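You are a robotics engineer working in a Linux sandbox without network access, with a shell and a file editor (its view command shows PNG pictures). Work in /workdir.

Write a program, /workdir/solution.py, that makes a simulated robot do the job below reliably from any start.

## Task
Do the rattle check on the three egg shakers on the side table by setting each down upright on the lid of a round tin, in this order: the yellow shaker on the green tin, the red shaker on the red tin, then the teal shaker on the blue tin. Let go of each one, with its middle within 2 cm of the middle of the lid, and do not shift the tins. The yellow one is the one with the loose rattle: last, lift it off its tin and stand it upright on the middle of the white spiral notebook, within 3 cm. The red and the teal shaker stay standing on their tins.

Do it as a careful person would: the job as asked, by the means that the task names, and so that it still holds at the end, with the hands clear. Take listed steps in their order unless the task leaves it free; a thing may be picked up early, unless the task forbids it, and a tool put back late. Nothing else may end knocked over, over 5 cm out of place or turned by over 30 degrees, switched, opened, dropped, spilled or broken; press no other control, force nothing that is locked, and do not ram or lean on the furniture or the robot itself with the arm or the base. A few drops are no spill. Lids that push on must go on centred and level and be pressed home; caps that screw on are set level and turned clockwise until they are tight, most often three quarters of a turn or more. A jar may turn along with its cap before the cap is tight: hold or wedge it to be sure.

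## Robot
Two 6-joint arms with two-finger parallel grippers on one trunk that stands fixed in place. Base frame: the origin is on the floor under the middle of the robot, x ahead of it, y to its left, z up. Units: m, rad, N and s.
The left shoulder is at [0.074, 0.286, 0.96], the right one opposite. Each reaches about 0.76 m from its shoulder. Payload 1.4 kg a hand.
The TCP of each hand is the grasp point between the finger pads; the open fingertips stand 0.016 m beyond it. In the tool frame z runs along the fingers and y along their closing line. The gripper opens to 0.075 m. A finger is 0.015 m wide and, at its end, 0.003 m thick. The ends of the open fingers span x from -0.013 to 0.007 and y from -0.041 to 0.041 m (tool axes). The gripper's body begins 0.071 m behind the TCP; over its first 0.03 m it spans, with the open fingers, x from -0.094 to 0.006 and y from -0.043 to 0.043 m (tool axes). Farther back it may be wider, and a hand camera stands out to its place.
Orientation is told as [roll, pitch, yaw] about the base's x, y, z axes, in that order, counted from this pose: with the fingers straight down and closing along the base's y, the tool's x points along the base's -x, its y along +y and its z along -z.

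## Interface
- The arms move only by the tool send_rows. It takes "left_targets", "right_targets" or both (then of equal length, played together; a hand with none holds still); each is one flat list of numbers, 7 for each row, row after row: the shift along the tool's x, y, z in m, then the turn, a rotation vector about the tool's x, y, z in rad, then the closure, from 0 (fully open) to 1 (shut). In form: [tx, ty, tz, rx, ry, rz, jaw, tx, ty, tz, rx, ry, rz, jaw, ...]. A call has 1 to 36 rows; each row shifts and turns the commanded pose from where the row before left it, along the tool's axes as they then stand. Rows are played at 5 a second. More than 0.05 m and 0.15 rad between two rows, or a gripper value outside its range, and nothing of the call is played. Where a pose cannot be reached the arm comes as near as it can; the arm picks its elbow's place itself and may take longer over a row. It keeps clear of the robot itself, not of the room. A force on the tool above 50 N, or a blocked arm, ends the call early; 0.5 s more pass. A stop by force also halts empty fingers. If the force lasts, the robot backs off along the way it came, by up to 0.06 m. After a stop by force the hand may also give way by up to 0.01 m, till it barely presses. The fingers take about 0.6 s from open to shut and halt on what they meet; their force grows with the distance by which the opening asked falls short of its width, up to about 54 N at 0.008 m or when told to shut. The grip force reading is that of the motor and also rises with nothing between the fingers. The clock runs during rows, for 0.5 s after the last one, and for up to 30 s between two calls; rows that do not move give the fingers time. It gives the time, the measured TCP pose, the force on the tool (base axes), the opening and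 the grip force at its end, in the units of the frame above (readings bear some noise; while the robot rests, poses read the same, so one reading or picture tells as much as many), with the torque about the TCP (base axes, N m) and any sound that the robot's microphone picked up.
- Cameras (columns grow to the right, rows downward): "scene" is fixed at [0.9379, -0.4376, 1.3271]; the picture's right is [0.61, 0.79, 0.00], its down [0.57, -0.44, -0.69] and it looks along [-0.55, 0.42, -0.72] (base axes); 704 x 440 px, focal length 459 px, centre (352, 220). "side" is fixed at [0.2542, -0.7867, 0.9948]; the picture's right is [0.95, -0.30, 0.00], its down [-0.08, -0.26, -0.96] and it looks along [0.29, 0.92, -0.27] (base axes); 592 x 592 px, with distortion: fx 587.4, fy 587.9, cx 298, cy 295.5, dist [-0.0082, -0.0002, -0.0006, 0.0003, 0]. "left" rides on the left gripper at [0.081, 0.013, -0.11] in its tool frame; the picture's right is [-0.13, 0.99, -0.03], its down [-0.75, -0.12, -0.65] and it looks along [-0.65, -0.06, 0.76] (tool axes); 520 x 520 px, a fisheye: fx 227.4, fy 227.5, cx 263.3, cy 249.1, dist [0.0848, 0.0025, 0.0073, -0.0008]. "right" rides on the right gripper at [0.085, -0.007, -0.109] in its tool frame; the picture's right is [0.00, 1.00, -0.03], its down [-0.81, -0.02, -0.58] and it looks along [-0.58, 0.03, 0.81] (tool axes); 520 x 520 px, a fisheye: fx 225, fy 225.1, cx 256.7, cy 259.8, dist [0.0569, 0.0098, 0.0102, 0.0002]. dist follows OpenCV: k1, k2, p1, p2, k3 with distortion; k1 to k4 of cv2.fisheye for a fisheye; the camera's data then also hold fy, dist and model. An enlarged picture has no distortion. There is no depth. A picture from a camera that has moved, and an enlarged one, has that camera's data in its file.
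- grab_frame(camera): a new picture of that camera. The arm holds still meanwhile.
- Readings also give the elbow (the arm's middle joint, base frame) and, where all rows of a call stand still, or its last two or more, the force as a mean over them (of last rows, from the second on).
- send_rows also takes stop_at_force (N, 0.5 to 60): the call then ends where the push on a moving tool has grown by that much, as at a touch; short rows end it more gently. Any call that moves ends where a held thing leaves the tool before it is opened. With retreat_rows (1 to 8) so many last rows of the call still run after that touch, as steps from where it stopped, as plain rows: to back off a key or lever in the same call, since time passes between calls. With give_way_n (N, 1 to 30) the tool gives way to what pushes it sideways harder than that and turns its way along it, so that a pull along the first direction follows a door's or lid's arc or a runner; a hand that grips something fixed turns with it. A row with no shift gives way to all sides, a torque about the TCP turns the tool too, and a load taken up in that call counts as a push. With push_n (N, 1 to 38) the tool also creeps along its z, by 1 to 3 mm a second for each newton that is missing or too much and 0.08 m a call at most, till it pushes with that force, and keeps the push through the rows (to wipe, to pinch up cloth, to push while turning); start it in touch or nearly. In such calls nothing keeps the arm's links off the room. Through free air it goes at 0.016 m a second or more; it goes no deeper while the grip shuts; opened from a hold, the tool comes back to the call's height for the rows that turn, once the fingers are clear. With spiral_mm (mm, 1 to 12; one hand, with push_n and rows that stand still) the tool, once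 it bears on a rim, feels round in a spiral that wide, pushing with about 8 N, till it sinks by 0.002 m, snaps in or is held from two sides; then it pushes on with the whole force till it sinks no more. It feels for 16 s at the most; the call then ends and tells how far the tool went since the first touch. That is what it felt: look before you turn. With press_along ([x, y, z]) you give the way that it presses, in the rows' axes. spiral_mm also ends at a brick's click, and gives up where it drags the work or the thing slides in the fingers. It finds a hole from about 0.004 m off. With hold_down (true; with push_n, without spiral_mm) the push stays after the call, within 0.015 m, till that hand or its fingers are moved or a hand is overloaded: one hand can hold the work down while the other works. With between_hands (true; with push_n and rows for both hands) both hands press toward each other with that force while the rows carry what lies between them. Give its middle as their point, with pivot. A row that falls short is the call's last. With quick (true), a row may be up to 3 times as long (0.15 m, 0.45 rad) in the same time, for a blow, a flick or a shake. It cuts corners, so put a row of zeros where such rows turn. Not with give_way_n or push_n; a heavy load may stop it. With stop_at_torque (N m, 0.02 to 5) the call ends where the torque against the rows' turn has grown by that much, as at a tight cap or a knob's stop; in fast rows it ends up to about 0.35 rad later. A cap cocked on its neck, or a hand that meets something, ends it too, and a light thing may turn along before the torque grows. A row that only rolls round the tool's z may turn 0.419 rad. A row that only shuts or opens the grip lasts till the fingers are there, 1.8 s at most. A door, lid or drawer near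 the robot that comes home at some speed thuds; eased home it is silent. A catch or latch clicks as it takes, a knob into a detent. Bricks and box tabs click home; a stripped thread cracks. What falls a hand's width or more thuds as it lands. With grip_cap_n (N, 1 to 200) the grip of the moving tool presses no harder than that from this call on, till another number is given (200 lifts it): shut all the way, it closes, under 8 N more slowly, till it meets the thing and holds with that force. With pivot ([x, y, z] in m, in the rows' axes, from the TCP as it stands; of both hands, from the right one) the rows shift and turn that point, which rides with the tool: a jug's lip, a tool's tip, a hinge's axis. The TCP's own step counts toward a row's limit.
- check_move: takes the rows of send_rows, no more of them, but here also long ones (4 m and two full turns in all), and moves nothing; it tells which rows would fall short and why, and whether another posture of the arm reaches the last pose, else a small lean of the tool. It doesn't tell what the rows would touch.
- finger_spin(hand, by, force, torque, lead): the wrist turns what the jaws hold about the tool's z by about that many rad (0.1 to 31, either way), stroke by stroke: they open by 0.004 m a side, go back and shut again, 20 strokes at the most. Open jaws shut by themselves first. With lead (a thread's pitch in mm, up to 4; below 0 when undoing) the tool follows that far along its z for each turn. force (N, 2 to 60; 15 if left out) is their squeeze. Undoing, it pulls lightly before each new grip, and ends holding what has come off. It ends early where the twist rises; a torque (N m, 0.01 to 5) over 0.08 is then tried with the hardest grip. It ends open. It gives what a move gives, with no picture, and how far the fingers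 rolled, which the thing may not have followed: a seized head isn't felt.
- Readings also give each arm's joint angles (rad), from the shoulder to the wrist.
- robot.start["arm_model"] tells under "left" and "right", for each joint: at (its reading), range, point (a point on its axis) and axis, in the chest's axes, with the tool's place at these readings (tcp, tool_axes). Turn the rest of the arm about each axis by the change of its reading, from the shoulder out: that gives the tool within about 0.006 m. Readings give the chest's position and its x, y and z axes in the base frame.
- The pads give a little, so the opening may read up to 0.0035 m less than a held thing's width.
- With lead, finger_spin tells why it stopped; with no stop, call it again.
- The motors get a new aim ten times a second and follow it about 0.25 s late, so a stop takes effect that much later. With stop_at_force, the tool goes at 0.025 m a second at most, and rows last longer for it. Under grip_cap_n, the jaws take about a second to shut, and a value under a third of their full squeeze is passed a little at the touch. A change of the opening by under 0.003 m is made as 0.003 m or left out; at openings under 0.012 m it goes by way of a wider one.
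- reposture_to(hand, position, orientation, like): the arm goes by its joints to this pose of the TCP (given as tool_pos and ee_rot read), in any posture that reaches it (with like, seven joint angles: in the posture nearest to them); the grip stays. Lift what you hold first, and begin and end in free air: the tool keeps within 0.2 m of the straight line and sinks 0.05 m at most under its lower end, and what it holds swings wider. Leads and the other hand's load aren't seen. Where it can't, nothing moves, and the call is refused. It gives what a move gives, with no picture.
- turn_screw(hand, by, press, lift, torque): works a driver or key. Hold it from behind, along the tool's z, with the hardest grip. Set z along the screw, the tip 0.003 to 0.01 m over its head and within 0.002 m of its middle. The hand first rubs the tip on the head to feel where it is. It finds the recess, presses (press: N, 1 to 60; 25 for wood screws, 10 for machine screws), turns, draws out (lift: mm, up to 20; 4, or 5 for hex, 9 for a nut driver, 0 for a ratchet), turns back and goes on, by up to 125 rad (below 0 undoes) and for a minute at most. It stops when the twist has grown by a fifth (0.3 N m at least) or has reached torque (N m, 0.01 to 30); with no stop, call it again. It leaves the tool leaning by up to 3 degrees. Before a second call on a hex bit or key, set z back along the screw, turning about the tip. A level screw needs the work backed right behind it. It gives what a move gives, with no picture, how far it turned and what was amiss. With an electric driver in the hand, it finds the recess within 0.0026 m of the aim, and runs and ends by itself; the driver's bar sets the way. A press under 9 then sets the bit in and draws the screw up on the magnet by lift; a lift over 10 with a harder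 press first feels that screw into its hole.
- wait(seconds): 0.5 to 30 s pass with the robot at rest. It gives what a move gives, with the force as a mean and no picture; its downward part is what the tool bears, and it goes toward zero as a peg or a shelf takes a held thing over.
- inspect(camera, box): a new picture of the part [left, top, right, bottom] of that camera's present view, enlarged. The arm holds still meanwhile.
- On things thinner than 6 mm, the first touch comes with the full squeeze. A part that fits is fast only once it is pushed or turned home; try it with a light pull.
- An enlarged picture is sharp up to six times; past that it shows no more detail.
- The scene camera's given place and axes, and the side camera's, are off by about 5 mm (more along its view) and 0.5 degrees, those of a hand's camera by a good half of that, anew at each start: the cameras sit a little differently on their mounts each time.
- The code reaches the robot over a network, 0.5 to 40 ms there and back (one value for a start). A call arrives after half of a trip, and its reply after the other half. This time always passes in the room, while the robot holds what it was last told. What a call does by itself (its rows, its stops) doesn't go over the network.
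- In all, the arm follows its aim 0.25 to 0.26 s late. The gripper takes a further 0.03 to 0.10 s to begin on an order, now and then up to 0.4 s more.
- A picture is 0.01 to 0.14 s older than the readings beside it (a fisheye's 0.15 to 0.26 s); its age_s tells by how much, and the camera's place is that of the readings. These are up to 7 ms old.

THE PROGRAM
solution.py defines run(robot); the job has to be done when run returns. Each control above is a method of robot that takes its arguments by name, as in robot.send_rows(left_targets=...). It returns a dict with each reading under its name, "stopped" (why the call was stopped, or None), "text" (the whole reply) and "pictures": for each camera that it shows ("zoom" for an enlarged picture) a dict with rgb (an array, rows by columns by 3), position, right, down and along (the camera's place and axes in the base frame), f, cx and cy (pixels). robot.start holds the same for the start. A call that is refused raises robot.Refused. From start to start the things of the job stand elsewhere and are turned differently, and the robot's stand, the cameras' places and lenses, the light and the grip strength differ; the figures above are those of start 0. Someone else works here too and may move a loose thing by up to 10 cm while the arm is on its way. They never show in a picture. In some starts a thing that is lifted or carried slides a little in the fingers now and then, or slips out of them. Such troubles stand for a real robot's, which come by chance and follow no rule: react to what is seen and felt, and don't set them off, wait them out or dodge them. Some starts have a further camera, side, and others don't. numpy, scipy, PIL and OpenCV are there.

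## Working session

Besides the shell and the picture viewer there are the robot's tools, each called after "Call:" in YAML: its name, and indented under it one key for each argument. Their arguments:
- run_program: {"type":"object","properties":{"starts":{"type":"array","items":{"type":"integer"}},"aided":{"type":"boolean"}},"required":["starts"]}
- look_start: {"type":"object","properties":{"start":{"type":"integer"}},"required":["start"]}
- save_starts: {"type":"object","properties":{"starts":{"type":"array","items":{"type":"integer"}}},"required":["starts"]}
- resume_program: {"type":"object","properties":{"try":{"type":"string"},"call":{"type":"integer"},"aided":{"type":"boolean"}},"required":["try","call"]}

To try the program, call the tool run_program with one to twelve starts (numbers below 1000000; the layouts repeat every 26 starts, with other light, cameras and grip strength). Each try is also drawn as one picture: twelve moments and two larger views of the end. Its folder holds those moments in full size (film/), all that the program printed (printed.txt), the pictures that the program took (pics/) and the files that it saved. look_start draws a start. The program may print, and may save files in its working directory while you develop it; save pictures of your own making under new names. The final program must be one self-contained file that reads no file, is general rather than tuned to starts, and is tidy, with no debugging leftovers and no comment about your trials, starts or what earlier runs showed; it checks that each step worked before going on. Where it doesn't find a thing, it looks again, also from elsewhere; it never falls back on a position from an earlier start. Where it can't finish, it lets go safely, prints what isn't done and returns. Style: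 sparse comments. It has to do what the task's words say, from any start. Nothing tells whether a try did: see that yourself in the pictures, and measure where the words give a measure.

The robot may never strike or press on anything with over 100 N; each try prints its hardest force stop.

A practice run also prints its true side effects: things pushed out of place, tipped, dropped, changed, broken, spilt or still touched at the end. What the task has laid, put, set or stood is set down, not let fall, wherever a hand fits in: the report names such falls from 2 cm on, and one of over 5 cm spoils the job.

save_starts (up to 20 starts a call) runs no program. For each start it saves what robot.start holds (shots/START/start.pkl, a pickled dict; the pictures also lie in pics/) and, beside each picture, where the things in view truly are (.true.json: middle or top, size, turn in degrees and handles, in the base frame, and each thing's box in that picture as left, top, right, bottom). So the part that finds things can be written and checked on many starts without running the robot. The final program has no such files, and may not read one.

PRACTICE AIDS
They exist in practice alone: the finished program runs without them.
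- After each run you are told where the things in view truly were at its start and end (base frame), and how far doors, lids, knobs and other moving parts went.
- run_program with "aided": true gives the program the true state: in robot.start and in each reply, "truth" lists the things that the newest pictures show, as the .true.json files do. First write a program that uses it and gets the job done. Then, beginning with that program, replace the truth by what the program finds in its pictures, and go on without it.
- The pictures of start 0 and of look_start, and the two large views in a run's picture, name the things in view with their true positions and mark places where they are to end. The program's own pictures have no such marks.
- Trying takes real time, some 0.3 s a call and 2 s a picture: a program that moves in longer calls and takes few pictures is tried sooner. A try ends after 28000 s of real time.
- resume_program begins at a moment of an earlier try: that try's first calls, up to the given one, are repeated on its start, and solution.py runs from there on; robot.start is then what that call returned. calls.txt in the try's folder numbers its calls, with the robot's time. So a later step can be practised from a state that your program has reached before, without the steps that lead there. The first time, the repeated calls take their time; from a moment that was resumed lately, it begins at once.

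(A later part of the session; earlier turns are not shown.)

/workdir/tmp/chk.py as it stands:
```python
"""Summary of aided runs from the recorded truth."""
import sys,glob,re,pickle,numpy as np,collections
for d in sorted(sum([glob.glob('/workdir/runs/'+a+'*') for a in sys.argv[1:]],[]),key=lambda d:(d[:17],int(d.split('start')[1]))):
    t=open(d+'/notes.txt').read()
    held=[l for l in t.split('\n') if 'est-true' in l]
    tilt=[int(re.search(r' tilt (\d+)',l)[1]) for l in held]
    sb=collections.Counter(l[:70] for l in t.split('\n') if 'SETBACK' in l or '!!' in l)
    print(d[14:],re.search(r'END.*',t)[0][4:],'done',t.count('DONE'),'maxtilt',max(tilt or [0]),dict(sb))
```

```bash
cd /workdir && export OMP_NUM_THREADS=1 OPENBLAS_NUM_THREADS=1; (timeout 560 python3 tmp/plans.py 100 0 1 2 3 4 5 6 7 > tmp/p1.txt & timeout 560 python3 tmp/plans.py 100 13 14 15 16 17 19 20 24 > tmp/p2.txt; wait); cat tmp/p1.txt tmp/p2.txt
```

```text
0 y t [ 0.62 -0.22  0.64]  [r [31.2] 36>33L 2s r0/3] [r [17.4] -39>54S 1s r1/2] [r [0.0] 32>32 0s r0/2]
0 r t [ 0.65 -0.34  0.64]  [r [28.9] 33>33L 2s r0/2] [r [17.4] -39>54S 1s r1/2] [r [0.0] 40>40 0s r0/2]
0 t t [0.58 0.13 0.64]  [l [37.6,46.7] 30>49L 5s r0/0/2] [r [20.8] 53>-40S 1s r0/0/2] [r [3.4] 50>53 0s r0/3]
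0 y t [ 0.54 -0.15  0.64]  [r [27.7] 9>9L 3s r0/2] [r [17.6] -39>54S 1s r1/2] [r [0.3] 32>32 0s r0/0/2]
1 y t [ 0.5  -0.06  0.59]  [r [33.3,43.2] 10>1L 10s r0/1] [l [20.4] 53>-37S 1s r0/0/2] [r [0.2] 32>32 0s r0/0/2]
1 r t [ 0.49 -0.2   0.59]  [r [20.9] -39>51S 1s r0/2] [r [0.2] 32>32 0s r0/2]
1 t t [0.48 0.17 0.59]  [l [31.6] 23>21L 3s r0/0/2] [r [20.5] -39>51S 1s r0/0/2] [l [0.2] 38>38 0s r0/0/2]
1 y t [0.52 0.06 0.59]  [r [31.2] 39>39L 4s r0/0/2] [r [20.7] 51>-39S 1s r0/2] [r [1.0] 8>8 1s r0/0/2]
2 y t [0.58 0.08 0.62]  [l [32.6,41.9] 25>35L 9s r0/0/2] [r [19.2] 51>-39S 1s r0/0/2] [l [0.0] 32>32 0s r0/0/2]
2 r t [ 0.57 -0.06  0.62]  [r [29.8] 33>33L 3s r0/0/2] [r [18.8] -39>54S 1s r1/2] [r [0.1] 42>42 0s r0/2]
2 t t [0.49 0.25 0.62]  [l [28.8] 21>21L 3s r0/0/2] [r [18.7] -39>54S 1s r0/0/2] [l [0.0] 32>32 0s r0/0/3]
2 y t [ 0.55 -0.04  0.62]  [l [29.0] 33>33L 3s r0/1] [r [19.2] -39>54S 1s r0/0/2] [l [0.5] 36>36 0s r0/0/2]
3 y t [0.41 0.   0.65]  [r [18.6] -39>51S 1s r0/2] [l [0.0] 32>32 0s r0/0/2]
3 r t [ 0.5  -0.14  0.65]  [l [17.7] 53>-40S 1s r0/0/2] [r [0.0] 40>40 0s r0/0/2]
3 t t [0.5  0.21 0.65]  [l [21.7] 53>-40S 1s r0/0/3] [l [0.0] 32>32 0s r0/3]
3 y t [0.54 0.13 0.65]  [l [21.7] 53>-40S 1s r1/3] [l [0.3] 32>32 0s r0/2]
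4 y t [0.49 0.07 0.65]  [l [26.5] 15>15L 4s r0/0/2] [r [16.6] -39>54S 1s r0/0/2] [l [0.0] 32>32 0s r0/0/2]
4 r t [ 0.65 -0.07  0.65]  [r [28.7] 45>5L 3s r0/0/2] [r [16.4] -39>54S 1s r1/2] [r [0.0] 34>34 0s r0/2]
4 t t [0.48 0.29 0.65]  [l [26.9] 21>21L 4s r0/0/3] [r [16.7] -39>54S 1s r0/0/2] [l [0.5] 44>44 0s r0/0/3]
4 y n [0.4  0.2  0.65]  [r [14.9] 57>-36S 1s r0/0/2] [r [0.3] 32>32 0s r0/2]
5 y t [ 0.48 -0.11  0.59]  [r [20.8] 51>-39S 1s r0/2] [r [0.2] 32>32 0s r0/2]
5 r t [ 0.51 -0.16  0.59]  [r [20.3] 51>-39S 1s r0/2] [r [0.3] 42>42 0s r0/2]
5 t t [0.57 0.08 0.59]  [l [33.5,43.4] 25>30L 8s r0/0/2] [r [20.1] 51>-39S 1s r0/0/2] [l [0.2] 34>34 0s r0/0/2]
5 y t [0.52 0.   0.59]  [l [34.3,44.2] 30>30L 9s r0/2] [r [20.9] 51>-39S 1s r0/0/2] [r [1.2] 6>6 0s r0/0/2]
6 y t [ 0.27 -0.05  0.63]  [r [28.1] -9>-9L 5s r0/0/3] [r [18.6] 53>-40S 1s r1/2] [l [0.2] 26>26 0s r0/1/2]
6 r t [ 0.23 -0.34  0.63]  [r [21.4] -39>54S 1s r0/0/8] [r [1.0] -26>-26 0s r0/2/2]
6 t t [ 0.5  -0.02  0.63]  [l [32.0] 21>23L 4s r0/0/12] [r [20.9] 52>-39S 1s NOROUTE r82] [r [1.4] -18>-18 0s NOROUTE r82]
6 y t [ 0.38 -0.04  0.63]  [r [35.9,46.2] 1>-24L 12s NOROUTE r82] [r [20.8] -39>54S 1s NOROUTE r31] [r [1.8] -16>-16 0s r1/2/11]
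7 y t [ 0.57 -0.08  0.63]  [r [31.9] 25>5L 2s r0/1] [r [18.4] 53>-40S 1s r0/3] [l [0.0] 34>34 0s r0/0/2]
7 r t [ 0.55 -0.16  0.63]  [r [32.6,28.6] 3>3L 3s r0/0/2] [r [18.7] 53>-40S 1s r0/2] [r [0.6] 46>46 0s r0/2]
7 t t [0.6  0.17 0.63]  [l [28.8] 39>39L 2s r0/0/2] [r [18.4] 53>-40S 1s r0/0/2] [l [0.3] 44>44 0s r0/0/3]
7 y t [ 0.6  -0.05  0.63]  [r [31.8] 45>5L 3s r0/0/2] [r [18.6] -39>54S 1s r1/2] [r [0.6] 38>38 0s r0/0/2]
13 y t [ 0.47 -0.1   0.66]  [r [19.6] 55>-40S 1s r0/2] [l [0.0] 32>32 0s r0/0/2]
13 r t [ 0.73 -0.09  0.66]  [r [42.4,51.6] 57>40L 7s r0/0/2] [r [16.8] 53>-40S 1s r0/2] [r [0.0] 40>40 0s r0/2]
13 t t [0.54 0.17 0.66]  [l [28.9] 3>6L 4s r0/0/2] [l [17.4] 55>-38S 1s r0/13/3] [l [0.0] 32>32 0s r1/3]
13 y n [0.38 0.03 0.66]  [l [27.0] 21>21L 5s r0/2] [r [16.8] -39>54S 1s r0/0/2] [r [0.3] 32>32 0s r0/0/2]
14 y t [ 0.52 -0.04  0.59]  [r [19.1] 53>-40S 0s r0/2] [l [0.1] 32>32 0s r0/0/2]
14 r t [ 0.62 -0.13  0.59]  [r [37.0,44.4] 23>39L 5s r0/0/2] [r [19.5] -39>54S 1s r1/2] [r [0.1] 32>32 0s r0/2]
14 t t [0.52 0.2  0.59]  [l [34.1,43.3] 10>10L 8s r0/0/2] [r [21.5] 53>-40S 0s r0/0/2] [l [2.4] 48>51 0s r0/0/3]
14 y n [0.42 0.02 0.59]  [r [19.3] 57>-36S 1s r0/1/3] [r [0.9] 42>42 0s r0/2]
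15 y t [ 0.52 -0.17  0.64]  [r [26.8] 9>9L 3s r0/2] [r [16.8] -39>54S 1s r1/2] [r [0.0] 36>36 0s r0/2]
15 r t [ 0.67 -0.31  0.64]  [r [17.6] 53>-40S 1s r0/2] [r [0.6] 46>49 0s r0/2]
15 t t [0.6  0.1  0.64]  [l [36.9,45.6] 34>36L 7s r0/0/2] [r [24.0,33.6] -39>54S 4s r0/0/2] [l [7.2] 52>55 0s r0/0/2]
15 y t [ 0.54 -0.06  0.64]  [l [29.4] 40>39L 3s r0/2] [r [17.6] 53>-40S 1s r0/0/2] [r [0.2] 32>32 0s r0/0/2]
16 y t [ 0.48 -0.05  0.56]  [r [30.6] 39>39L 3s r0/2] [r [19.9] 53>-37S 1s r0/2] [l [0.3] 32>32 0s r0/0/2]
16 r t [ 0.62 -0.2   0.56]  [r [20.0] 53>-37S 1s r0/0/2] [r [0.5] 44>44 0s r0/2]
16 t t [0.47 0.19 0.56]  [l [31.3] 27>27L 3s r0/0/2] [r [20.2] 53>-37S 1s r0/0/2] [l [0.6] 40>40 0s r0/0/2]
16 y t [0.47 0.02 0.56]  [r [30.7,33.2] 53>-37S 4s r0/0/2] [r [1.3] 32>32 1s r0/0/2]
17 y t [ 0.48 -0.02  0.58]  [l [26.7,30.4] 51>-39S 3s r0/0/2] [l [0.2] 32>32 0s r0/2]
17 r t [ 0.57 -0.04  0.58]  [r [34.4,44.7] 15>3L 7s r0/0/3] [r [20.9] 53>-37S 1s r0/2] [r [2.5] 50>53 0s r0/2]
17 t t [0.61 0.11 0.58]  [l [30.9] 40>39L 2s r0/0/3] [r [19.3] 53>-37S 1s r0/0/2] [l [0.6] 42>42 0s r0/0/3]
17 y t [0.52 0.04 0.58]  [r [34.3,43.9] 44>-5L 8s r0/0/2] [r [19.7] 53>-37S 1s r0/2] [r [1.2] 10>10 1s r0/0/2]
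19 y t [ 0.6  -0.    0.63]  [r [20.8] 52>-39S 1s r0/2] [l [0.0] 32>32 0s r0/0/2]
19 r t [ 0.7  -0.11  0.63]  [r [34.5,42.3] 46>45L 8s r0/2] [l [22.9] 55>-40S 1s r0/1/3] [l [2.8] 48>51 0s r1/3]
19 t t [0.52 0.2  0.63]  [l [28.9] 3>3L 3s r0/3] [l [19.0] -39>54S 1s r1/2] [l [1.3] 46>49 0s r0/2]
19 y n [0.45 0.14 0.63]  [l [18.8] 53>-40S 1s r0/2] [l [0.5] 34>34 0s r0/2]
20 y t [ 0.44 -0.18  0.58]  [r [33.1,42.3] -3>-3L 7s r0/2] [r [22.1] 51>-39S 1s r2/2] [r [0.3] 32>32 0s r0/2]
20 r t [ 0.55 -0.19  0.58]  [r [33.1,42.6] -21>-21L 8s r0/2] [r [21.2] 51>-39S 1s r0/2] [r [0.3] 32>32 0s r0/2]
20 t t [0.62 0.03 0.58]  [r [41.5,48.6] 46>45L 7s r0/0/3] [r [22.0] 51>-39S 1s r1/2] [r [0.4] 42>42 0s r0/2]
20 y n [ 0.41 -0.08  0.58]  [r [19.1] -43>50S 1s r0/2] [r [1.3] -0>nan 0s r0/2]
24 y t [ 0.48 -0.2   0.58]  [r [20.0] 51>-39S 1s r0/2] [r [0.3] 32>32 0s r0/2]
24 r t [ 0.58 -0.17  0.58]  [r [30.2] 16>15L 3s r0/2] [r [19.4] 53>-37S 1s r0/2] [r [0.3] 38>38 0s r0/2]
24 t t [ 0.57 -0.03  0.58]  [r [38.3,45.1] 28>28L 8s r0/0/3] [r [20.1] 51>-39S 1s r0/2] [r [0.8] 44>44 0s r0/3]
24 y t [ 0.48 -0.15  0.58]  [r [31.9] -3>-3L 4s r0/1] [r [21.6] -39>54S 1s r0/2] [r [1.2] 2>2 0s r0/2]/workdir/tmp/plans.py:21: RuntimeWarning: invalid value encountered in arccos
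  tl=lambda R:np.degrees(np.arccos(-R[2,2]))*-np.sign(R[2,0])
```

Call:
run_program:
  starts: [24,25,12,10]
  aided: true

```text
start 24: the program ran to its end; ended at 124 s after 112 calls; force stops 0; side effects: none; picture: runs/013_start24/film.png
truly, at the start (base frame, m): egg shaker middle [0.453, -0.216, 0.58], turned 25.0 degrees; flux tin middle [0.566, -0.096, 0.564], turned -80.0 degrees; egg shaker middle [0.563, -0.276, 0.58], turned -83.0 degrees; tip cleaner tin middle [0.667, -0.174, 0.564], turned 153.0 degrees; egg shaker middle [0.525, 0.041, 0.58], turned 78.0 degrees; fader grease tin middle [0.642, -0.046, 0.564], turned -173.0 degrees; spiral notebook middle [0.375, -0.036, 0.559], turned -46.0 degrees; booth microphone plug latch middle [0.623, -0.441, 0.573], turned to -0.0 degrees (shut 0.0, open 11.0); booth microphone plug middle [0.617, -0.447, 0.563], turned -20.0 degrees
truly, at the end (base frame, m): egg shaker middle [0.376, -0.037, 0.592], turned 50.0 degrees; flux tin middle [0.566, -0.096, 0.564], turned -80.0 degrees; egg shaker middle [0.668, -0.174, 0.601], turned -78.0 degrees; tip cleaner tin middle [0.667, -0.174, 0.564], turned 153.0 degrees; egg shaker middle [0.644, -0.046, 0.601], turned 14.0 degrees; fader grease tin middle [0.642, -0.046, 0.564], turned -173.0 degrees; spiral notebook middle [0.375, -0.036, 0.559], turned -46.0 degrees
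truly, parts that move: booth microphone plug latch turns from 0 (shut) to 11 (open) degrees: -0 at the start, -0 to -0 on the way, -0 at the end

start 25: the program ran to its end; ended at 141 s after 115 calls; force stops 0; side effects: none; picture: runs/013_start25/film.png
truly, at the start (base frame, m): egg shaker middle [0.465, 0.012, 0.637], turned -30.0 degrees; flux tin middle [0.513, 0.091, 0.619], turned -55.0 degrees; egg shaker middle [0.544, -0.083, 0.637], turned -35.0 degrees; tip cleaner tin middle [0.643, 0.01, 0.619], turned -49.0 degrees; egg shaker middle [0.49, 0.301, 0.637], turned -39.0 degrees; fader grease tin middle [0.597, 0.204, 0.619], turned -38.0 degrees; spiral notebook middle [0.362, 0.154, 0.614], turned -42.0 degrees
truly, at the end (base frame, m): egg shaker middle [0.368, 0.156, 0.649], turned -10.0 degrees; flux tin middle [0.513, 0.091, 0.619], turned -55.0 degrees; egg shaker middle [0.647, 0.009, 0.66], turned -2.0 degrees; tip cleaner tin middle [0.642, 0.012, 0.619], turned -51.0 degrees; egg shaker middle [0.606, 0.204, 0.66], turned -108.0 degrees; fader grease tin middle [0.597, 0.204, 0.619], turned -38.0 degrees; spiral notebook middle [0.362, 0.154, 0.614], turned -42.0 degrees
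truly, parts that move: booth microphone plug latch turns from 0 (shut) to 11 (open) degrees: -0 at the start, -0 to -0 on the way, -0 at the end

start 12: the program ran to its end; ended at 131 s after 114 calls; force stops 0; side effects: none; picture: runs/013_start12/film.png
truly, at the start (base frame, m): egg shaker middle [0.461, -0.094, 0.653], turned -77.0 degrees; flux tin middle [0.545, 0.001, 0.635], turned -62.0 degrees; egg shaker middle [0.6, -0.204, 0.653], turned 103.0 degrees; tip cleaner tin middle [0.686, 0.017, 0.635], turned -151.0 degrees; egg shaker middle [0.563, 0.195, 0.653], turned 95.0 degrees; fader grease tin middle [0.658, 0.091, 0.635], turned -35.0 degrees; spiral notebook middle [0.391, 0.089, 0.63], turned -51.0 degrees
truly, at the end (base frame, m): egg shaker middle [0.388, 0.09, 0.666], turned -50.0 degrees; flux tin middle [0.545, 0.001, 0.635], turned -62.0 degrees; egg shaker middle [0.675, 0.012, 0.677], turned 123.0 degrees; tip cleaner tin middle [0.688, 0.017, 0.635], turned -151.0 degrees; egg shaker middle [0.663, 0.089, 0.677], turned 100.0 degrees; fader grease tin middle [0.658, 0.091, 0.635], turned -35.0 degrees; spiral notebook middle [0.391, 0.089, 0.63], turned -51.0 degrees
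truly, parts that move: booth microphone plug latch turns from 0 (shut) to 11 (open) degrees: -0 at the start, -0 to -0 on the way, -0 at the end

start 10: the program ran to its end; ended at 131 s after 114 calls; force stops 0; side effects: none; picture: runs/013_start10/film.png
truly, at the start (base frame, m): egg shaker middle [0.509, -0.133, 0.622], turned -113.0 degrees; flux tin middle [0.616, -0.065, 0.604], turned -156.0 degrees; egg shaker middle [0.604, -0.308, 0.622], turned -100.0 degrees; tip cleaner tin middle [0.678, -0.144, 0.604], turned 11.0 degrees; egg shaker middle [0.564, 0.111, 0.622], turned -42.0 degrees; fader grease tin middle [0.697, -0.014, 0.604], turned 85.0 degrees; spiral notebook middle [0.427, -0.005, 0.599], turned -44.0 degrees
truly, at the end (base frame, m): egg shaker middle [0.427, -0.014, 0.634], turned -94.0 degrees; flux tin middle [0.619, -0.064, 0.604], turned -156.0 degrees; egg shaker middle [0.676, -0.141, 0.644], turned -85.0 degrees; tip cleaner tin middle [0.679, -0.143, 0.604], turned 11.0 degrees; egg shaker middle [0.692, -0.012, 0.644], turned -50.0 degrees; fader grease tin middle [0.699, -0.015, 0.604], turned 85.0 degrees; spiral notebook middle [0.427, -0.005, 0.599], turned -44.0 degrees
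truly, parts that move: booth microphone plug latch turns from 0 (shut) to 11 (open) degrees: -0 at the start, -0 to -0 on the way, -0 at the end
```

```bash
cd /workdir && ls && ls runs | tail -20 && wc -l src/*.py && cat tmp/build.sh && python3 tmp/chk.py 013
```

```text
pics
runs
shots
solution.py
src
start0
tmp
009_start15
009_start16
009_start17
009_start18
009_start19
009_start20
009_start8
010_start11
011_start12
012_start11
012_start12
012_start21
012_start22
012_start23
012_start24
012_start25
013_start10
013_start12
013_start24
013_start25
   98 src/a_kin.py
  457 src/b_vision.py
  291 src/c_world.py
  138 src/d_hand.py
  240 src/e_plan.py
  314 src/f_job.py
 1538 total
#!/bin/bash
# build.sh [final]
cd /workdir
if [ "$1" = final ]; then cat src/[a-f]_*.py | grep -v '#dbg' > solution.py; else cat src/[a-f]_*.py tmp/dbg.py > solution.py; fi
python3 -c "import ast;ast.parse(open('/workdir/solution.py').read())" && wc -l solution.py
013_start10 time 130.8 calls 114 cpu 15 done 4 maxtilt 8 {}
013_start12 time 130.8 calls 114 cpu 17 done 4 maxtilt 8 {}
013_start24 time 123.8 calls 112 cpu 14 done 4 maxtilt 3 {}
013_start25 time 141.3 calls 115 cpu 18 done 4 maxtilt 9 {'SETBACK the teal shaker is no longer as it was': 1}
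```

```bash
cd /workdir && cat src/a_kin.py src/b_vision.py
```

```text
from collections import namedtuple
from contextlib import suppress
from itertools import product

import cv2
import numpy as np
from scipy.linalg import block_diag
from scipy.spatial import ConvexHull, cKDTree
from scipy.spatial.transform import Rotation

UP = np.array([0.0, 0.0, 1.0])
FINGERS_DOWN = np.diag([-1.0, 1.0, -1.0])


def unit(v):
    return v / np.linalg.norm(v, axis=-1, keepdims=True)


def distance(a, b):
    """Distance seen from above."""
    return np.linalg.norm(a[..., :2] - b[..., :2], axis=-1)


def turn(rotvec):
    return Rotation.from_rotvec(rotvec).as_matrix()


def rotvec(matrix):
    return Rotation.from_matrix(matrix).as_rotvec()


def turned(axes, vectors):
    return (axes @ vectors[..., None])[..., 0]


def attitude(heading, tilt, roll=0.0):
    """Tool axes with the fingers leaning by tilt from straight down toward heading."""
    angles = np.stack(np.broadcast_arrays(heading, -np.asarray(tilt), roll), -1)
    return Rotation.from_euler("ZYZ", angles).as_matrix() @ FINGERS_DOWN


def tool_pose(reading, side):
    axes = Rotation.from_euler("xyz", reading[side + "_ee_rot"]).as_matrix() @ FINGERS_DOWN
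    return np.array(reading[side + "_tool_pos"], float), axes


class Kinematics:
    """Closed-form, elbow-up postures of one arm, for many tool poses at once."""

    def __init__(self, start, side):
        model = start["arm_model"][side]
        chest = np.array(start["chest position"])
        point, axis = np.array(model["point"]) + chest, np.array(model["axis"])
        tcp, axes = np.array(model["tcp"]) + chest, np.array(model["tool_axes"])
        wrist = point[6] + axis[6] * ((point[5] - point[6]) @ axis[6])
        self.wrist = axes.T @ (wrist - tcp)
        self.base = np.r_[point[0, :2], point[1, 2]]
        self.offset = np.linalg.norm(point[1] - self.base)
        self.upper = np.linalg.norm(point[3] - point[1])
        self.fore = np.linalg.norm(point[4] - point[3])
        self.neck = np.linalg.norm(wrist - point[4])
        used = [0, 1, 3, 4, 5, 6]
        self.limits = np.array(model["range"])[used]
        outward = np.cross(axes[:, 2], axis[4])
        self.sign = np.sign([axis[0, 2], 1, 1, 1, axis[5] @ outward, axis[6] @ axes[:, 2]])
        self.zero = np.zeros(6)
        self.zero = np.array(model["at"])[used] - self.solve(tcp[None], axes[None])["joints"][0]

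    def solve(self, tcp, axes):
        wrist = tcp + axes @ self.wrist
        out = unit((wrist - self.base) * [1, 1, 0])
        across = np.cross(UP, out)
        fingers = axes[:, :, 2]
        sideways = np.sum(fingers * across, 1)
        neck = unit(fingers - sideways[:, None] * across)
        knuckle = wrist - self.neck * neck
        shoulder = self.base + self.offset * out
        ahead, above = np.sum((knuckle - shoulder) * out, 1), (knuckle - shoulder)[:, 2]
        span = np.hypot(ahead, above)
        a, b = self.upper, self.fore
        bend = np.arccos(np.clip((span**2 - a * a - b * b) / (2 * a * b), -1, 1))
        rise = np.arctan2(above, ahead) + np.arctan2(b * np.sin(bend), a + b * np.cos(bend))
        dip = np.arctan2(-neck[:, 2], np.sum(neck * out, 1))
        outward = np.cross(neck, across)
        roll = np.arctan2(np.sum(outward * axes[:, :, 1], 1), -np.sum(outward * axes[:, :, 0], 1))
        joints = self.zero + self.sign * np.stack(
            [np.arctan2(out[:, 1], out[:, 0]), -rise, bend, rise - bend + dip,
             np.arcsin(np.clip(sideways, -1, 1)), roll], 1)
        elbow = shoulder + a * (np.cos(rise)[:, None] * out + np.sin(rise)[:, None] * UP)
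        spins = np.stack([0 * out + UP, across, across, across, outward, fingers], 1)
        pivots = np.stack([0 * out + self.base, shoulder, elbow, knuckle, wrist, wrist], 1)
        return {
            "joints": joints,
            "spare_reach": a + b - span,
            "spare_angle": np.minimum(joints - self.limits[:, 0], self.limits[:, 1] - joints).min(1),
            "jacobian": np.concatenate([np.cross(spins, tcp[:, None] - pivots), spins], 2),
            "elbow": elbow, "knuckle": knuckle, "wrist": wrist, "outward": outward,
        }


# Shapes at scale 1, as (radius, height) rings about a shaker's middle and a lid's top.
EGG_RADIUS, EGG_HEIGHT = 0.022, 0.056
TIN_RADIUS, TIN_HEIGHT = 0.030, 0.022
BOOK_SIZE = np.array([0.163, 0.228, 0.012])
EGG_RINGS = [(0.009, -0.028), (0.0189, -0.0188), (0.022, -0.0035), (0.0197, 0.0128),
             (0.0105, 0.026), (0.001, 0.028)]
LID_RINGS = [(0.0295, -0.009), (0.0295, -0.001), (0.0287, 0.0)]
PRINTED_RING = 0.0244
HUES = {"red": (-25, 14), "yellow": (33, 68), "green": (80, 155), "teal": (158, 205), "blue": (203, 260)}
EGGS = ["yellow shaker", "red shaker", "teal shaker"]
TINS = ["green tin", "red tin", "blue tin"]
BOOK, TABLE = "notebook", "table"
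SIDES, FIXED_CAMERAS = ("left", "right"), ("scene", "side")
NEAREST = 0.06

Sighting = namedtuple("Sighting", "trust view ray angle")


def frame_about(axis, hint):
    """Rows: a first direction square to hint, a second one toward hint, and axis."""
    first = np.cross(hint, axis)
    if np.linalg.norm(first) < 1e-4:
        first = np.cross(np.eye(3)[np.argmin(np.abs(axis))], axis)
    first = unit(first)
    return np.stack([first, np.cross(axis, first), axis], -2)


def ring_points(rings, axis, count=32):
    angle = np.linspace(0, 2 * np.pi, count, endpoint=False)
    points = [np.c_[r * np.cos(angle), r * np.sin(angle), np.full(count, z)] for r, z in rings]
    return np.concatenate(points) @ frame_about(axis, axis)


def egg_extent(cosine):
    """How far a shaker reaches from its middle in a direction that has this cosine to its axis."""
    sine = np.sqrt(np.maximum(1 - cosine**2, 0))
    return np.max([r * sine + z * cosine for r, z in EGG_RINGS], 0)


def hue_sat_val(rgb):
    flat = np.ascontiguousarray(rgb, np.float32).reshape(-1, 1, 3)
    hue, sat, val = np.moveaxis(cv2.cvtColor(flat, cv2.COLOR_RGB2HSV).reshape(rgb.shape), -1, 0)
    return (hue + 60) % 360 - 60, sat, val


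def colour_match(rgb, colour, wood_hue):
    """0 to 1 for each pixel. Red and yellow are told from the wood by the wood's own hue."""
    hue, sat, val = hue_sat_val(rgb)
    low, high = HUES[colour]
    if colour == "red":
        low, high, soft, least = -45, wood_hue - 9, 5, 0.50
    elif colour == "yellow":
        low, high, soft, least = wood_hue + 8, 74, 5, 0.52
    else:
        low, high, soft, least = low - 10, high + 5, 12, 0.24
    inside = np.clip(0.5 + np.minimum(hue - low, high - hue) / soft, 0, 1)
    return inside * np.clip(0.5 + (sat - least) / 0.12, 0, 1) * np.clip((sat * val - 5) / 6, 0, 1)


class View:
    """One picture with its lens. Points are in the camera's own axes."""

    def __init__(self, picture, source=None):
        self.source = source
        self.tool = self.mount = self.jacobian = None
        self.rgb = cv2.GaussianBlur(np.asarray(picture["rgb"], np.float32), (0, 0), 0.7)
        self.size = np.array(self.rgb.shape[1::-1])
        self.position = np.array(picture["position"], float)
        axes = np.array([picture["right"], picture["down"], picture["along"]], float).T
        self.axes = Rotation.from_matrix(axes).as_matrix()
        self.f = np.array([picture["f"], picture.get("fy", picture["f"])], float)
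        self.centre = np.array([picture["cx"], picture["cy"]]) - 0.5
        self.fisheye = picture.get("model") == "fisheye"
        self.dist = np.r_[picture.get("dist", []), np.zeros(5)][:5]

    def bend(self, angle):
        return angle * np.polyval(np.r_[self.dist[3::-1], 1], angle**2)

    def pixels(self, points):
        flat, depth = points[..., :2], points[..., 2:]
        if self.fisheye:
            off = np.linalg.norm(flat, axis=-1, keepdims=True) + 1e-12
            return flat / off * self.bend(np.arctan2(off, depth)) * self.f + self.centre
        flat = flat / np.maximum(depth, 1e-3)
        return flat * self.stretch(flat) * self.f + self.centre

    def stretch(self, flat):
        square = np.minimum(np.sum(flat**2, -1, keepdims=True), 1.5)
        return np.polyval([self.dist[4], self.dist[1], self.dist[0], 1], square)

    def rays(self, pixels):
        seen = (np.asarray(pixels, float) - self.centre) / self.f
        if self.fisheye:
            off = np.linalg.norm(seen, axis=-1, keepdims=True) + 1e-12
            table = np.linspace(0, 1.7, 200)
            angle = np.interp(off, self.bend(table), table)
            return np.concatenate([seen / off * np.sin(angle), np.cos(angle)], -1)
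        flat = seen
        for _ in range(4):
            flat = seen / self.stretch(flat)
        return unit(np.concatenate([flat, np.ones_like(flat[..., :1])], -1))

    def shows(self, points, border=2):
        pixels = self.pixels(points)
        inside = np.all((pixels > border) & (pixels < self.size - 1 - border), -1)
        return inside & (unit(points)[..., 2] > 0.42)

    def sample(self, points):
        pixels = np.clip(self.pixels(points), -10, 5000).astype(np.float32)
        grid = pixels.reshape(len(pixels), -1, 2)
        return cv2.remap(self.rgb, grid, None, cv2.INTER_LINEAR).reshape(points.shape)


def wood_hue_in(rgb, fallback=23.0):
    hue, sat, val = hue_sat_val(rgb)
    wood = (hue > 10) & (hue < 37) & (sat > 0.55) & (val > 25)
    if wood.mean() < 0.02:
        return fallback
    order = np.argsort(hue[wood])
    weight = np.cumsum(((sat * val)[wood] ** 2)[order])
    return float(hue[wood][order][np.searchsorted(weight, weight[-1] / 2)])


def blob_seeds(view, name):
    """Rough places, at scale 1, of the blobs that have the thing's colour."""
    radius = EGG_RADIUS if name in EGGS else TIN_RADIUS
    colour = name.split()[0]
    smooth = cv2.GaussianBlur(view.rgb, (0, 0), 1.0)
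    wood_hue = wood_hue_in(smooth[::3, ::3])
    seeds = []
    for shift in {"red": (-3, 1), "yellow": (2, 7)}.get(colour, (0,)):
        mask = (colour_match(smooth, colour, wood_hue + shift) > 0.6).astype(np.uint8)
        mask = cv2.morphologyEx(mask, cv2.MORPH_CLOSE, np.ones((3, 3) if name in EGGS else (5, 5)))
        mask = cv2.morphologyEx(mask, cv2.MORPH_OPEN, np.ones((3, 3)))
        blobs = cv2.findContours(mask, cv2.RETR_EXTERNAL, cv2.CHAIN_APPROX_NONE)[0]
        for blob in sorted(blobs, key=cv2.contourArea, reverse=True)[:12]:
            area = cv2.contourArea(blob)
            if area < 50 or area < 0.6 * cv2.contourArea(cv2.convexHull(blob)):
                continue
            rim = view.rays(cv2.convexHull(blob)[:, 0])
            frame = frame_about(unit(rim.mean(0)), UP)
            flat = rim @ frame.T
            middle, size = cv2.minEnclosingCircle((1000 * flat[:, :2] / flat[:, 2:]).astype(np.float32))
            size *= 0.00085 if name in EGGS else 0.00103
            found = [(unit(np.r_[middle, 1000] @ frame), size)]
            if name in EGGS:
                x, y, w, h = cv2.boundingRect(blob)
                filled = cv2.drawContours(np.zeros((h + 2, w + 2), np.uint8), [blob], 0, 1, -1, offset=(1 - x, 1 - y))
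                _, width, _, (u, v) = cv2.minMaxLoc(cv2.distanceTransform(filled, cv2.DIST_L2, 5))
                here, beside = view.rays([[x + u - 1, y + v - 1], [x + u - 1 + width, y + v - 1]])
                found.append((here, 1.03 * np.linalg.norm(here - beside)))
            for ray, size in found:
                seed = ray * radius / size
                if NEAREST < radius / size < 2.6 and not any(alike(seed, s, 0.3 * radius, 0.12) for s in seeds):
                    seeds.append(seed)
    return seeds


def alike(a, b, across, deeper):
    far_a, far_b = np.linalg.norm(a), np.linalg.norm(b)
    return np.linalg.norm(a / far_a - b / far_b) * far_a < across and abs(np.log(far_a / far_b)) < deeper


def outward_normals(loop):
    normals = unit(np.roll(loop, -1, 0) - np.roll(loop, 1, 0) + 1e-12)[:, ::-1] * [1, -1]
    return normals * np.sign(np.sum(normals * loop))


def strongest(response, offsets, scope):
    """Offset and height of each row's peak; a peak out of scope has no height."""
    peak = np.argmax(response * np.exp(-0.5 * (offsets / (1.5 * scope)) ** 2), 1)
    return offsets[peak], response[np.arange(len(peak)), peak] * (np.abs(offsets[peak]) < scope)


def robust_fit(design, miss, trust, grain):
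    """Least squares that shun outliers. Gives the solution, the normal matrix and how well each edge fits."""
    change = np.zeros(3)
    for width in (2.0, 1.2, 0.8, 0.6, 0.6):
        error = (miss - change @ design.T) / grain
        weight = trust / (1 + (error / width) ** 2) ** 2
        normal = np.tensordot(weight, design[:, None] * design[:, :, None], 1) + 0.05 * np.eye(3)
        change = np.linalg.solve(normal, ((weight * miss) @ design)[..., None])[..., 0]
    return change, normal, trust * np.exp(-0.5 * (error / 0.9) ** 2)


class Outline:
    """A thing's outline in a view: fitted to the colours first, then to the edges."""

    COUNT = 56

    def __init__(self, view, name, place, up, axis=None):
        self.view, self.name, self.colour = view, name, name.split()[0]
        self.place, self.up, self.axis = np.array(place, float), up, up if axis is None else axis
        self.radius = EGG_RADIUS if name in EGGS else TIN_RADIUS
        self.body = ring_points(EGG_RINGS if name in EGGS else LID_RINGS, self.axis)
        self.ring = self.support = self.purity = self.match = 0.0
        self.right_colour = False
        self.trace()
        around = view.sample(self.lift(self.points[:, None] * np.linspace(1.5, 3, 6)[:, None]))
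        self.wood_hue = wood_hue_in(around, None) or wood_hue_in(view.rgb[::6, ::6])
        self.close_up = view.fisheye and self.far < 0.225
        self.elevation = -up @ self.frame[2]
        if self.close_up:
            self.search(0.025, 16)
        if self.close_up or (self.search(0.0625) > 0.2 and self.search(0.0225) > 0.25):
            for _ in range(3):
                self.fit_edges()
            self.judge_inside()

    def trace(self):
        self.far = np.linalg.norm(self.place)
        self.frame = frame_about(self.place / self.far, self.axis)
        flat = self.flatten(self.body)
        hull = flat[cv2.convexHull((flat * 1000).astype(np.float32), returnPoints=False)[:, 0]]
        hull = np.r_[hull, hull[:1]]
        length = np.r_[0, np.cumsum(np.linalg.norm(np.diff(hull, axis=0), axis=1))]
        at = np.linspace(0, length[-1], self.COUNT, endpoint=False)
        self.points = np.c_[np.interp(at, length, hull[:, 0]), np.interp(at, length, hull[:, 1])]
        self.normals = outward_normals(self.points)
        self.design = np.c_[self.normals, np.sum(self.normals * self.points, 1) / self.radius]
        ends = self.view.pixels(self.lift(np.array([[0, 0], [0.001, 0], [0, 0.001]])))
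        self.pixel = 0.001 / max(np.linalg.norm(ends[1:] - ends[0], axis=1).mean(), 1e-3)

    def flatten(self, body):
        points = (self.place + body) @ self.frame.T
        return points[:, :2] / np.maximum(points[:, 2:], 0.01) * self.far

    def lift(self, flat):
        return self.place + flat @ self.frame[:2]

    def across(self, offsets):
        points = self.lift(self.points[:, None] + offsets[:, None] * self.normals[:, None])
        return self.view.sample(points), self.view.shows(points)

    def shift(self, change):
        self.place = self.lift(change[:2]) / (1 + change[2] / self.radius)
        self.trace()

    def sharpness(self, offsets):
        """Near the hand a shaker lies in shadow, and its rim shows by sharpness more than by colour."""
        along = self.normals[:, None, ::-1] * [1, -1] * self.pixel
        flat = self.points[:, None] + offsets[:, None] * self.normals[:, None]
        steps = [flat + out * self.pixel * self.normals[:, None] for out in (-3.8, -1.8, -1, 1, 1.8, 3.8)]
        rgb = np.mean([[self.view.sample(self.lift(at + k * along)) for k in (-1.7, 0, 1.7)] for at in steps], 1)
        before, here, after = np.sqrt(rgb[1::2] + 10) - np.sqrt(rgb[::2] + 10)
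        peak = np.linalg.norm(here, axis=2) + 1e-6
        return peak - np.clip(np.maximum(np.sum(before * here, 2), np.sum(after * here, 2)) / peak, 0, peak)

    def search(self, fineness, reach=8):
        step = fineness * self.radius
        band = int(np.clip(round(max(0.14 * self.radius, 2 * self.pixel) / step), 2, 14))
        span = int(1.5 * reach) + 8
        rgb, seen = self.across(np.arange(-span - band, span + band + 1) * step)
        own = colour_match(rgb, self.colour, self.wood_hue)
        if self.close_up:
            own += 0.5 * (1 - own) * np.clip((36 - rgb.max(2)) / 16, 0, 1)
        if self.name in TINS and self.elevation < 0.4:
            own[self.normals[:, 1] > 0.6] = 0  # seen so flat, a lid mirrors the room
        total = np.cumsum(own, 1) / band
        drop = 2 * total[:, band:-band] - total[:, :-2 * band] - total[:, 2 * band:]
        proof = drop = np.maximum(drop, -0.2) * seen[:, 2 * band:]
        moves = np.mgrid[-reach:reach + 1, -reach:reach + 1, -5:6].reshape(3, -1).T
        if self.close_up:
            sharp = self.sharpness((np.arange(-span, span + 1) + 0.5) * step)
            proof = cv2.dilate(drop, np.ones((1, 5)), anchor=(4, 0)) - 2 / (1 + (sharp / 0.22) ** 1.5)
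        index = np.clip(np.floor(moves @ self.design.T).astype(int) + span, 0, 2 * span)
        score = proof[np.arange(self.COUNT), index].mean(1) - self.close_up * 0.008 * moves[:, 2] ** 2
        if self.close_up and self.name in TINS:
            design, ridge = self.printed_ring((np.arange(-span - 2, span + 3) + 0.5) * step, 2)
            score += 1.5 * np.clip(ridge / 0.08, 0, 1)[np.arange(self.COUNT), np.floor(moves @ design.T).astype(int) + span].mean(1)
        best = np.argmax(score)
        self.shift(moves[best] * step)
        self.match = drop[np.arange(self.COUNT), index[best]].mean()
        return self.match

    def rim_edges(self, offsets, scope):
        if self.close_up:
            miss, strength = strongest(self.sharpness(offsets), offsets, scope)
            return self.design, miss, np.clip(strength / 0.16 - 0.6, 0, 1)
        rgb, seen = self.across(offsets)
        inner = self.across(-scope * np.array([0.8, 1.2, 1.7, 2.1]))[0]
        own = colour_match(inner, self.colour, self.wood_hue).max(1)
        contrast = rgb[:, -4:].mean(1) - rgb[:, 2:6].mean(1) + 1e-6
        if self.name in TINS:
            paint = np.percentile(inner.reshape(-1, 3), 35, axis=0)
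            white = unit(1.6 * paint.max() * np.array([1, 0.93, 0.82]) - paint + 1e-6)
            contrast -= np.outer(contrast @ white, white) * (0.85 if self.radius < 25 * self.pixel else 0)
        slope = np.sum((rgb[:, 4:] - rgb[:, :-4]) * unit(contrast)[:, None], 2)
        miss, strength = strongest(slope, offsets[2:-2], scope)
        return self.design, miss, np.clip(strength / 4 - 0.3, 0, 1) * (own > 0.4) * seen.all(1)

    def printed_ring(self, offsets, flank):
        """How much paler than its flanks each offset from the lid's printed ring is."""
        flat = self.flatten(ring_points([(PRINTED_RING, 0)], self.axis, self.COUNT))
        normals = outward_normals(flat)
        points = self.lift(flat[:, None] + offsets[:, None] * normals[:, None])
        rgb = self.view.sample(points)
        pale = rgb.min(-1) / (np.median(rgb.max(-1)) + 5)
        ridge = pale[:, flank:-flank] - np.maximum(pale[:, 2 * flank:], pale[:, :-2 * flank])
        shown = self.view.shows(points).all(1, keepdims=True) & (self.elevation * self.radius > 3 * self.pixel)
        return np.c_[normals, np.sum(normals * flat, 1) / self.radius], ridge * shown

    def ring_edges(self, offsets, scope):
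        design, ridge = self.printed_ring(offsets, 5)
        miss, strength = strongest(ridge, offsets[5:-5], scope)
        return design, miss, np.clip(strength / 0.03 - 0.4, 0, 1)

    def edges(self):
        grain = max(self.pixel, 0.02 * self.radius)
        scope = max(2.2 * grain, 0.09 * self.radius)
        offsets = np.arange(-scope - 1.5 * grain, scope + 1.6 * grain, grain / 3)
        parts = [self.rim_edges(offsets, scope)]
        if self.name in TINS:
            parts.append(self.ring_edges(offsets, scope))
        return (*map(np.concatenate, zip(*parts)), grain)

    def fit_edges(self):
        design, miss, trust, grain = self.edges()
        change, normal, fits = robust_fit(design, miss, trust, grain)
        self.support, self.ring = fits[:self.COUNT].mean(), fits[self.COUNT:].sum() / self.COUNT
        spread = np.linalg.inv(normal) * (1.2 * grain) ** 2
        self.spread = spread + np.diag([0.0004, 0.0004, 0.007 * self.radius + 0.25 * self.pixel]) ** 2
        self.shift(change)

    def axis_fits(self, axes):
        """How well a shaker along each of the axes would fit the edges round this place."""
        fits = []
        for rough in [self.frame[2], *unit(ring_points([(1, -0.4)], self.frame[2], 12))]:
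            o = Outline(self.view, self.name, self.place, self.up, rough)
            design, miss, trust, grain = o.edges()
            rim = o.lift(o.points + miss[:, None] * o.normals)
            outward = o.normals @ o.frame[:2]
            outward = unit(outward - np.outer(np.sum(outward * rim, 1) / o.far, o.frame[2]))
            miss = -outward @ o.place - egg_extent(axes @ outward.T)
            fits.append(robust_fit(design, miss, trust, max(0.7 * grain, 0.0006))[2].mean(1))
        return np.max(fits, 0)

    def judge_inside(self):
        middle = self.points.mean(0)
        points = self.lift(middle + (self.points - middle)[:, None] * np.sqrt(np.linspace(0.02, 0.75, 14))[:, None])
        rgb = self.view.sample(points)
        self.purity = colour_match(rgb, self.colour, self.wood_hue).mean()
        hue, sat, _ = hue_sat_val(rgb)
        low, high = HUES[self.colour]
        vivid = np.percentile(sat, 70) > {"red": 0.6, "yellow": 0.62, "teal": 0.42}.get(self.colour, 0.28)
        self.right_colour = vivid and low < np.median(hue[sat >= np.median(sat)]) < high
        if self.name == "red shaker":
            lid = Outline(self.view, "red tin", self.place * TIN_RADIUS / EGG_RADIUS, self.up)
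            self.ring = lid.ring if alike(lid.place, self.place, 0.014, 0.6) else 0.0

    @property
    def merit(self):
        return self.support + self.match + (self.ring if self.name in TINS else 0)

    @property
    def clear(self):
        """Good enough to say by itself that the thing is there."""
        if self.name in TINS:
            return self.right_colour and self.support > 0.5 and self.match > 0.5 and self.ring > 0.5
        good = self.merit > 1.15 if self.close_up else self.merit > 1.32 and self.support > 0.66
        return good and self.likely and self.right_colour and self.match > 0.55 and self.purity > 0.75

    @property
    def likely(self):
        """Good enough where the thing is expected anyway."""
        if self.name in TINS and self.close_up:
            return self.elevation > 0.15 and self.support + self.match / 2 + self.ring / 4 > 0.62 and self.purity > 0.25
        if self.name in TINS:
            return self.elevation > 0.35 and self.support > 0.35 and self.match > 0.38 and self.purity > 0.4
        if self.close_up:
            return self.ring < 0.5 and self.support + self.match / 2 > 0.58
        return self.ring < 0.5 and self.right_colour and self.support > 0.5 and self.match > 0.42 and self.purity > 0.75


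FINGER_EDGE = np.array([[-0.035, 0.0387, -0.021], [-0.008, 0.0381, 0.017], [0.0073, 0.0394, 0.017],
                        [0.006, 0.046, -0.0115], [0.006, 0.0573, -0.039]])


def seat_camera(view, place, axes):
    """The hand camera's place in the tool, corrected so that the open fingers' edges fit."""
    points, ahead = [], []
    for edge in (FINGER_EDGE, FINGER_EDGE * [1, -1, 1]):
        for a, b, count in zip(edge, edge[1:], (9, 4, 8, 9)):
            points.append(a + np.outer((np.arange(count) + 0.5) / count, b - a))
            ahead.append(points[-1] + 0.001 * unit(b - a))
    points, ahead = np.concatenate(points), np.concatenate(ahead)
    normals = unit(view.pixels((ahead - place) @ axes) - view.pixels((points - place) @ axes))[:, ::-1] * [1, -1]
    shade = np.log(view.rgb + 15)
    for step in (0.0015, 0.0003):
        places = place + step * np.mgrid[-6:7, -6:7, -6:7].reshape(3, -1).T
        pixels = view.pixels((points - places[:, None]) @ axes)
        one, other = (cv2.remap(shade, (pixels + n).astype(np.float32), None, cv2.INTER_LINEAR)
                      for n in (normals, -normals))
        place = places[np.argmax(np.sqrt(np.linalg.norm(one - other, axis=2) + 0.02).mean(1))]
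    return place


class TopView:
    """A picture redrawn from above on a level plane."""

    def __init__(self, view, camera, middle, half, cell):
        self.eye, axes = camera
        self.cell, self.corner, self.height = cell, middle[:2] - half, middle[2]
        steps = np.arange(-half, half, cell)
        self.xy = middle[:2] + np.stack(np.meshgrid(steps, steps), -1)
        points = (np.dstack([self.xy, np.full(self.xy.shape[:2], middle[2])]) - self.eye) @ axes
        self.rgb, self.seen = view.sample(points), view.shows(points)

    def at(self, layer, xy):
        column, row = np.moveaxis(np.clip(np.rint((xy - self.corner) / self.cell), 0, len(layer) - 1).astype(int), -1, 0)
        return layer[row, column]

    def wood(self):
        hue, sat, val = hue_sat_val(cv2.GaussianBlur(self.rgb, (0, 0), 1))
        return self.seen & (np.abs(hue - wood_hue_in(self.rgb)) < 9) & (sat > 0.56) & (val > 14)


def fit_book(top, size, reach):
    """Score, middle and turn of the written page within reach of the top view's middle."""
    plain = cv2.medianBlur(top.rgb.astype(np.uint8), 7).astype(np.float32)
    _, sat, val = hue_sat_val(plain)
    paper = np.clip((0.52 - sat) / 0.1, 0, 1) * np.clip((val - 30) / 20, 0, 1) * top.seen
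    grey = top.rgb.mean(2)
    ink = (grey < 0.8 * cv2.morphologyEx(grey, cv2.MORPH_CLOSE, np.ones((7, 7)))) * cv2.erode(paper, np.ones((3, 3)))
    shade, wood = np.log(plain + 10), top.wood()
    window = (int(0.7 * size[0] / top.cell),) * 2
    inside = np.clip(cv2.blur(ink, window) / 0.08, 0, 1) * cv2.blur(paper - 3.0 * wood, window)

    along = np.linspace(-0.85, 0.85, 9)
    normals = np.repeat([[1.0, 0], [0, 1], [-1, 0], [0, -1]], len(along), 0)
    border = (normals + normals[:, ::-1] * np.tile(along, 4)[:, None]) * size[:2] / 2

    def best(middles, angles, band):
        results = []
        for angle in angles:
            spin = turn([0, 0, angle])[:2, :2]
            edge, out = middles[:, None] + border @ spin.T, normals @ spin.T
            flank = np.maximum(np.sum((top.eye[:2] - edge) * out, 2), 0) * size[2] / (top.eye[2] - top.height)
            inner, deeper, outer = edge - band * out, edge - (band + 0.012) * out, edge + (band + flank[..., None]) * out
            step = np.linalg.norm(top.at(shade, inner) - top.at(shade, outer), axis=2)
            step -= np.linalg.norm(top.at(shade, inner) - top.at(shade, deeper), axis=2)
            proof = np.clip(step / 0.5, 0, 1) * top.at(paper, inner) - top.at(wood, inner)
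            proof = np.where(top.at(top.seen, outer) & top.at(top.seen, deeper), proof, 0.25).mean(1)
            score = proof * np.clip(top.at(wood, outer).mean(1) / 0.12, 0.3, 1)
            near_best = score > score.max() - 0.004
            results.append((score.max(), middles[near_best & (distance(middles, middles[np.argmax(score)]) < 0.012)].mean(0), angle))
        return max(results, key=lambda result: result[0])

    hopeful = (inside > 0.35) & (distance(top.xy, top.xy.mean((0, 1))) < reach)
    middles = top.xy[::3, ::3][hopeful[::3, ::3]]
    if not len(middles):
        return 0.0, None, None
    _, middle, angle = best(middles, np.radians(np.arange(0, 180, 4)), 0.008)
    fine = middle + 0.002 * np.mgrid[-5:6, -5:6].reshape(2, -1).T
    return best(fine, angle + np.radians(np.arange(-4, 5)), 0.005)
```

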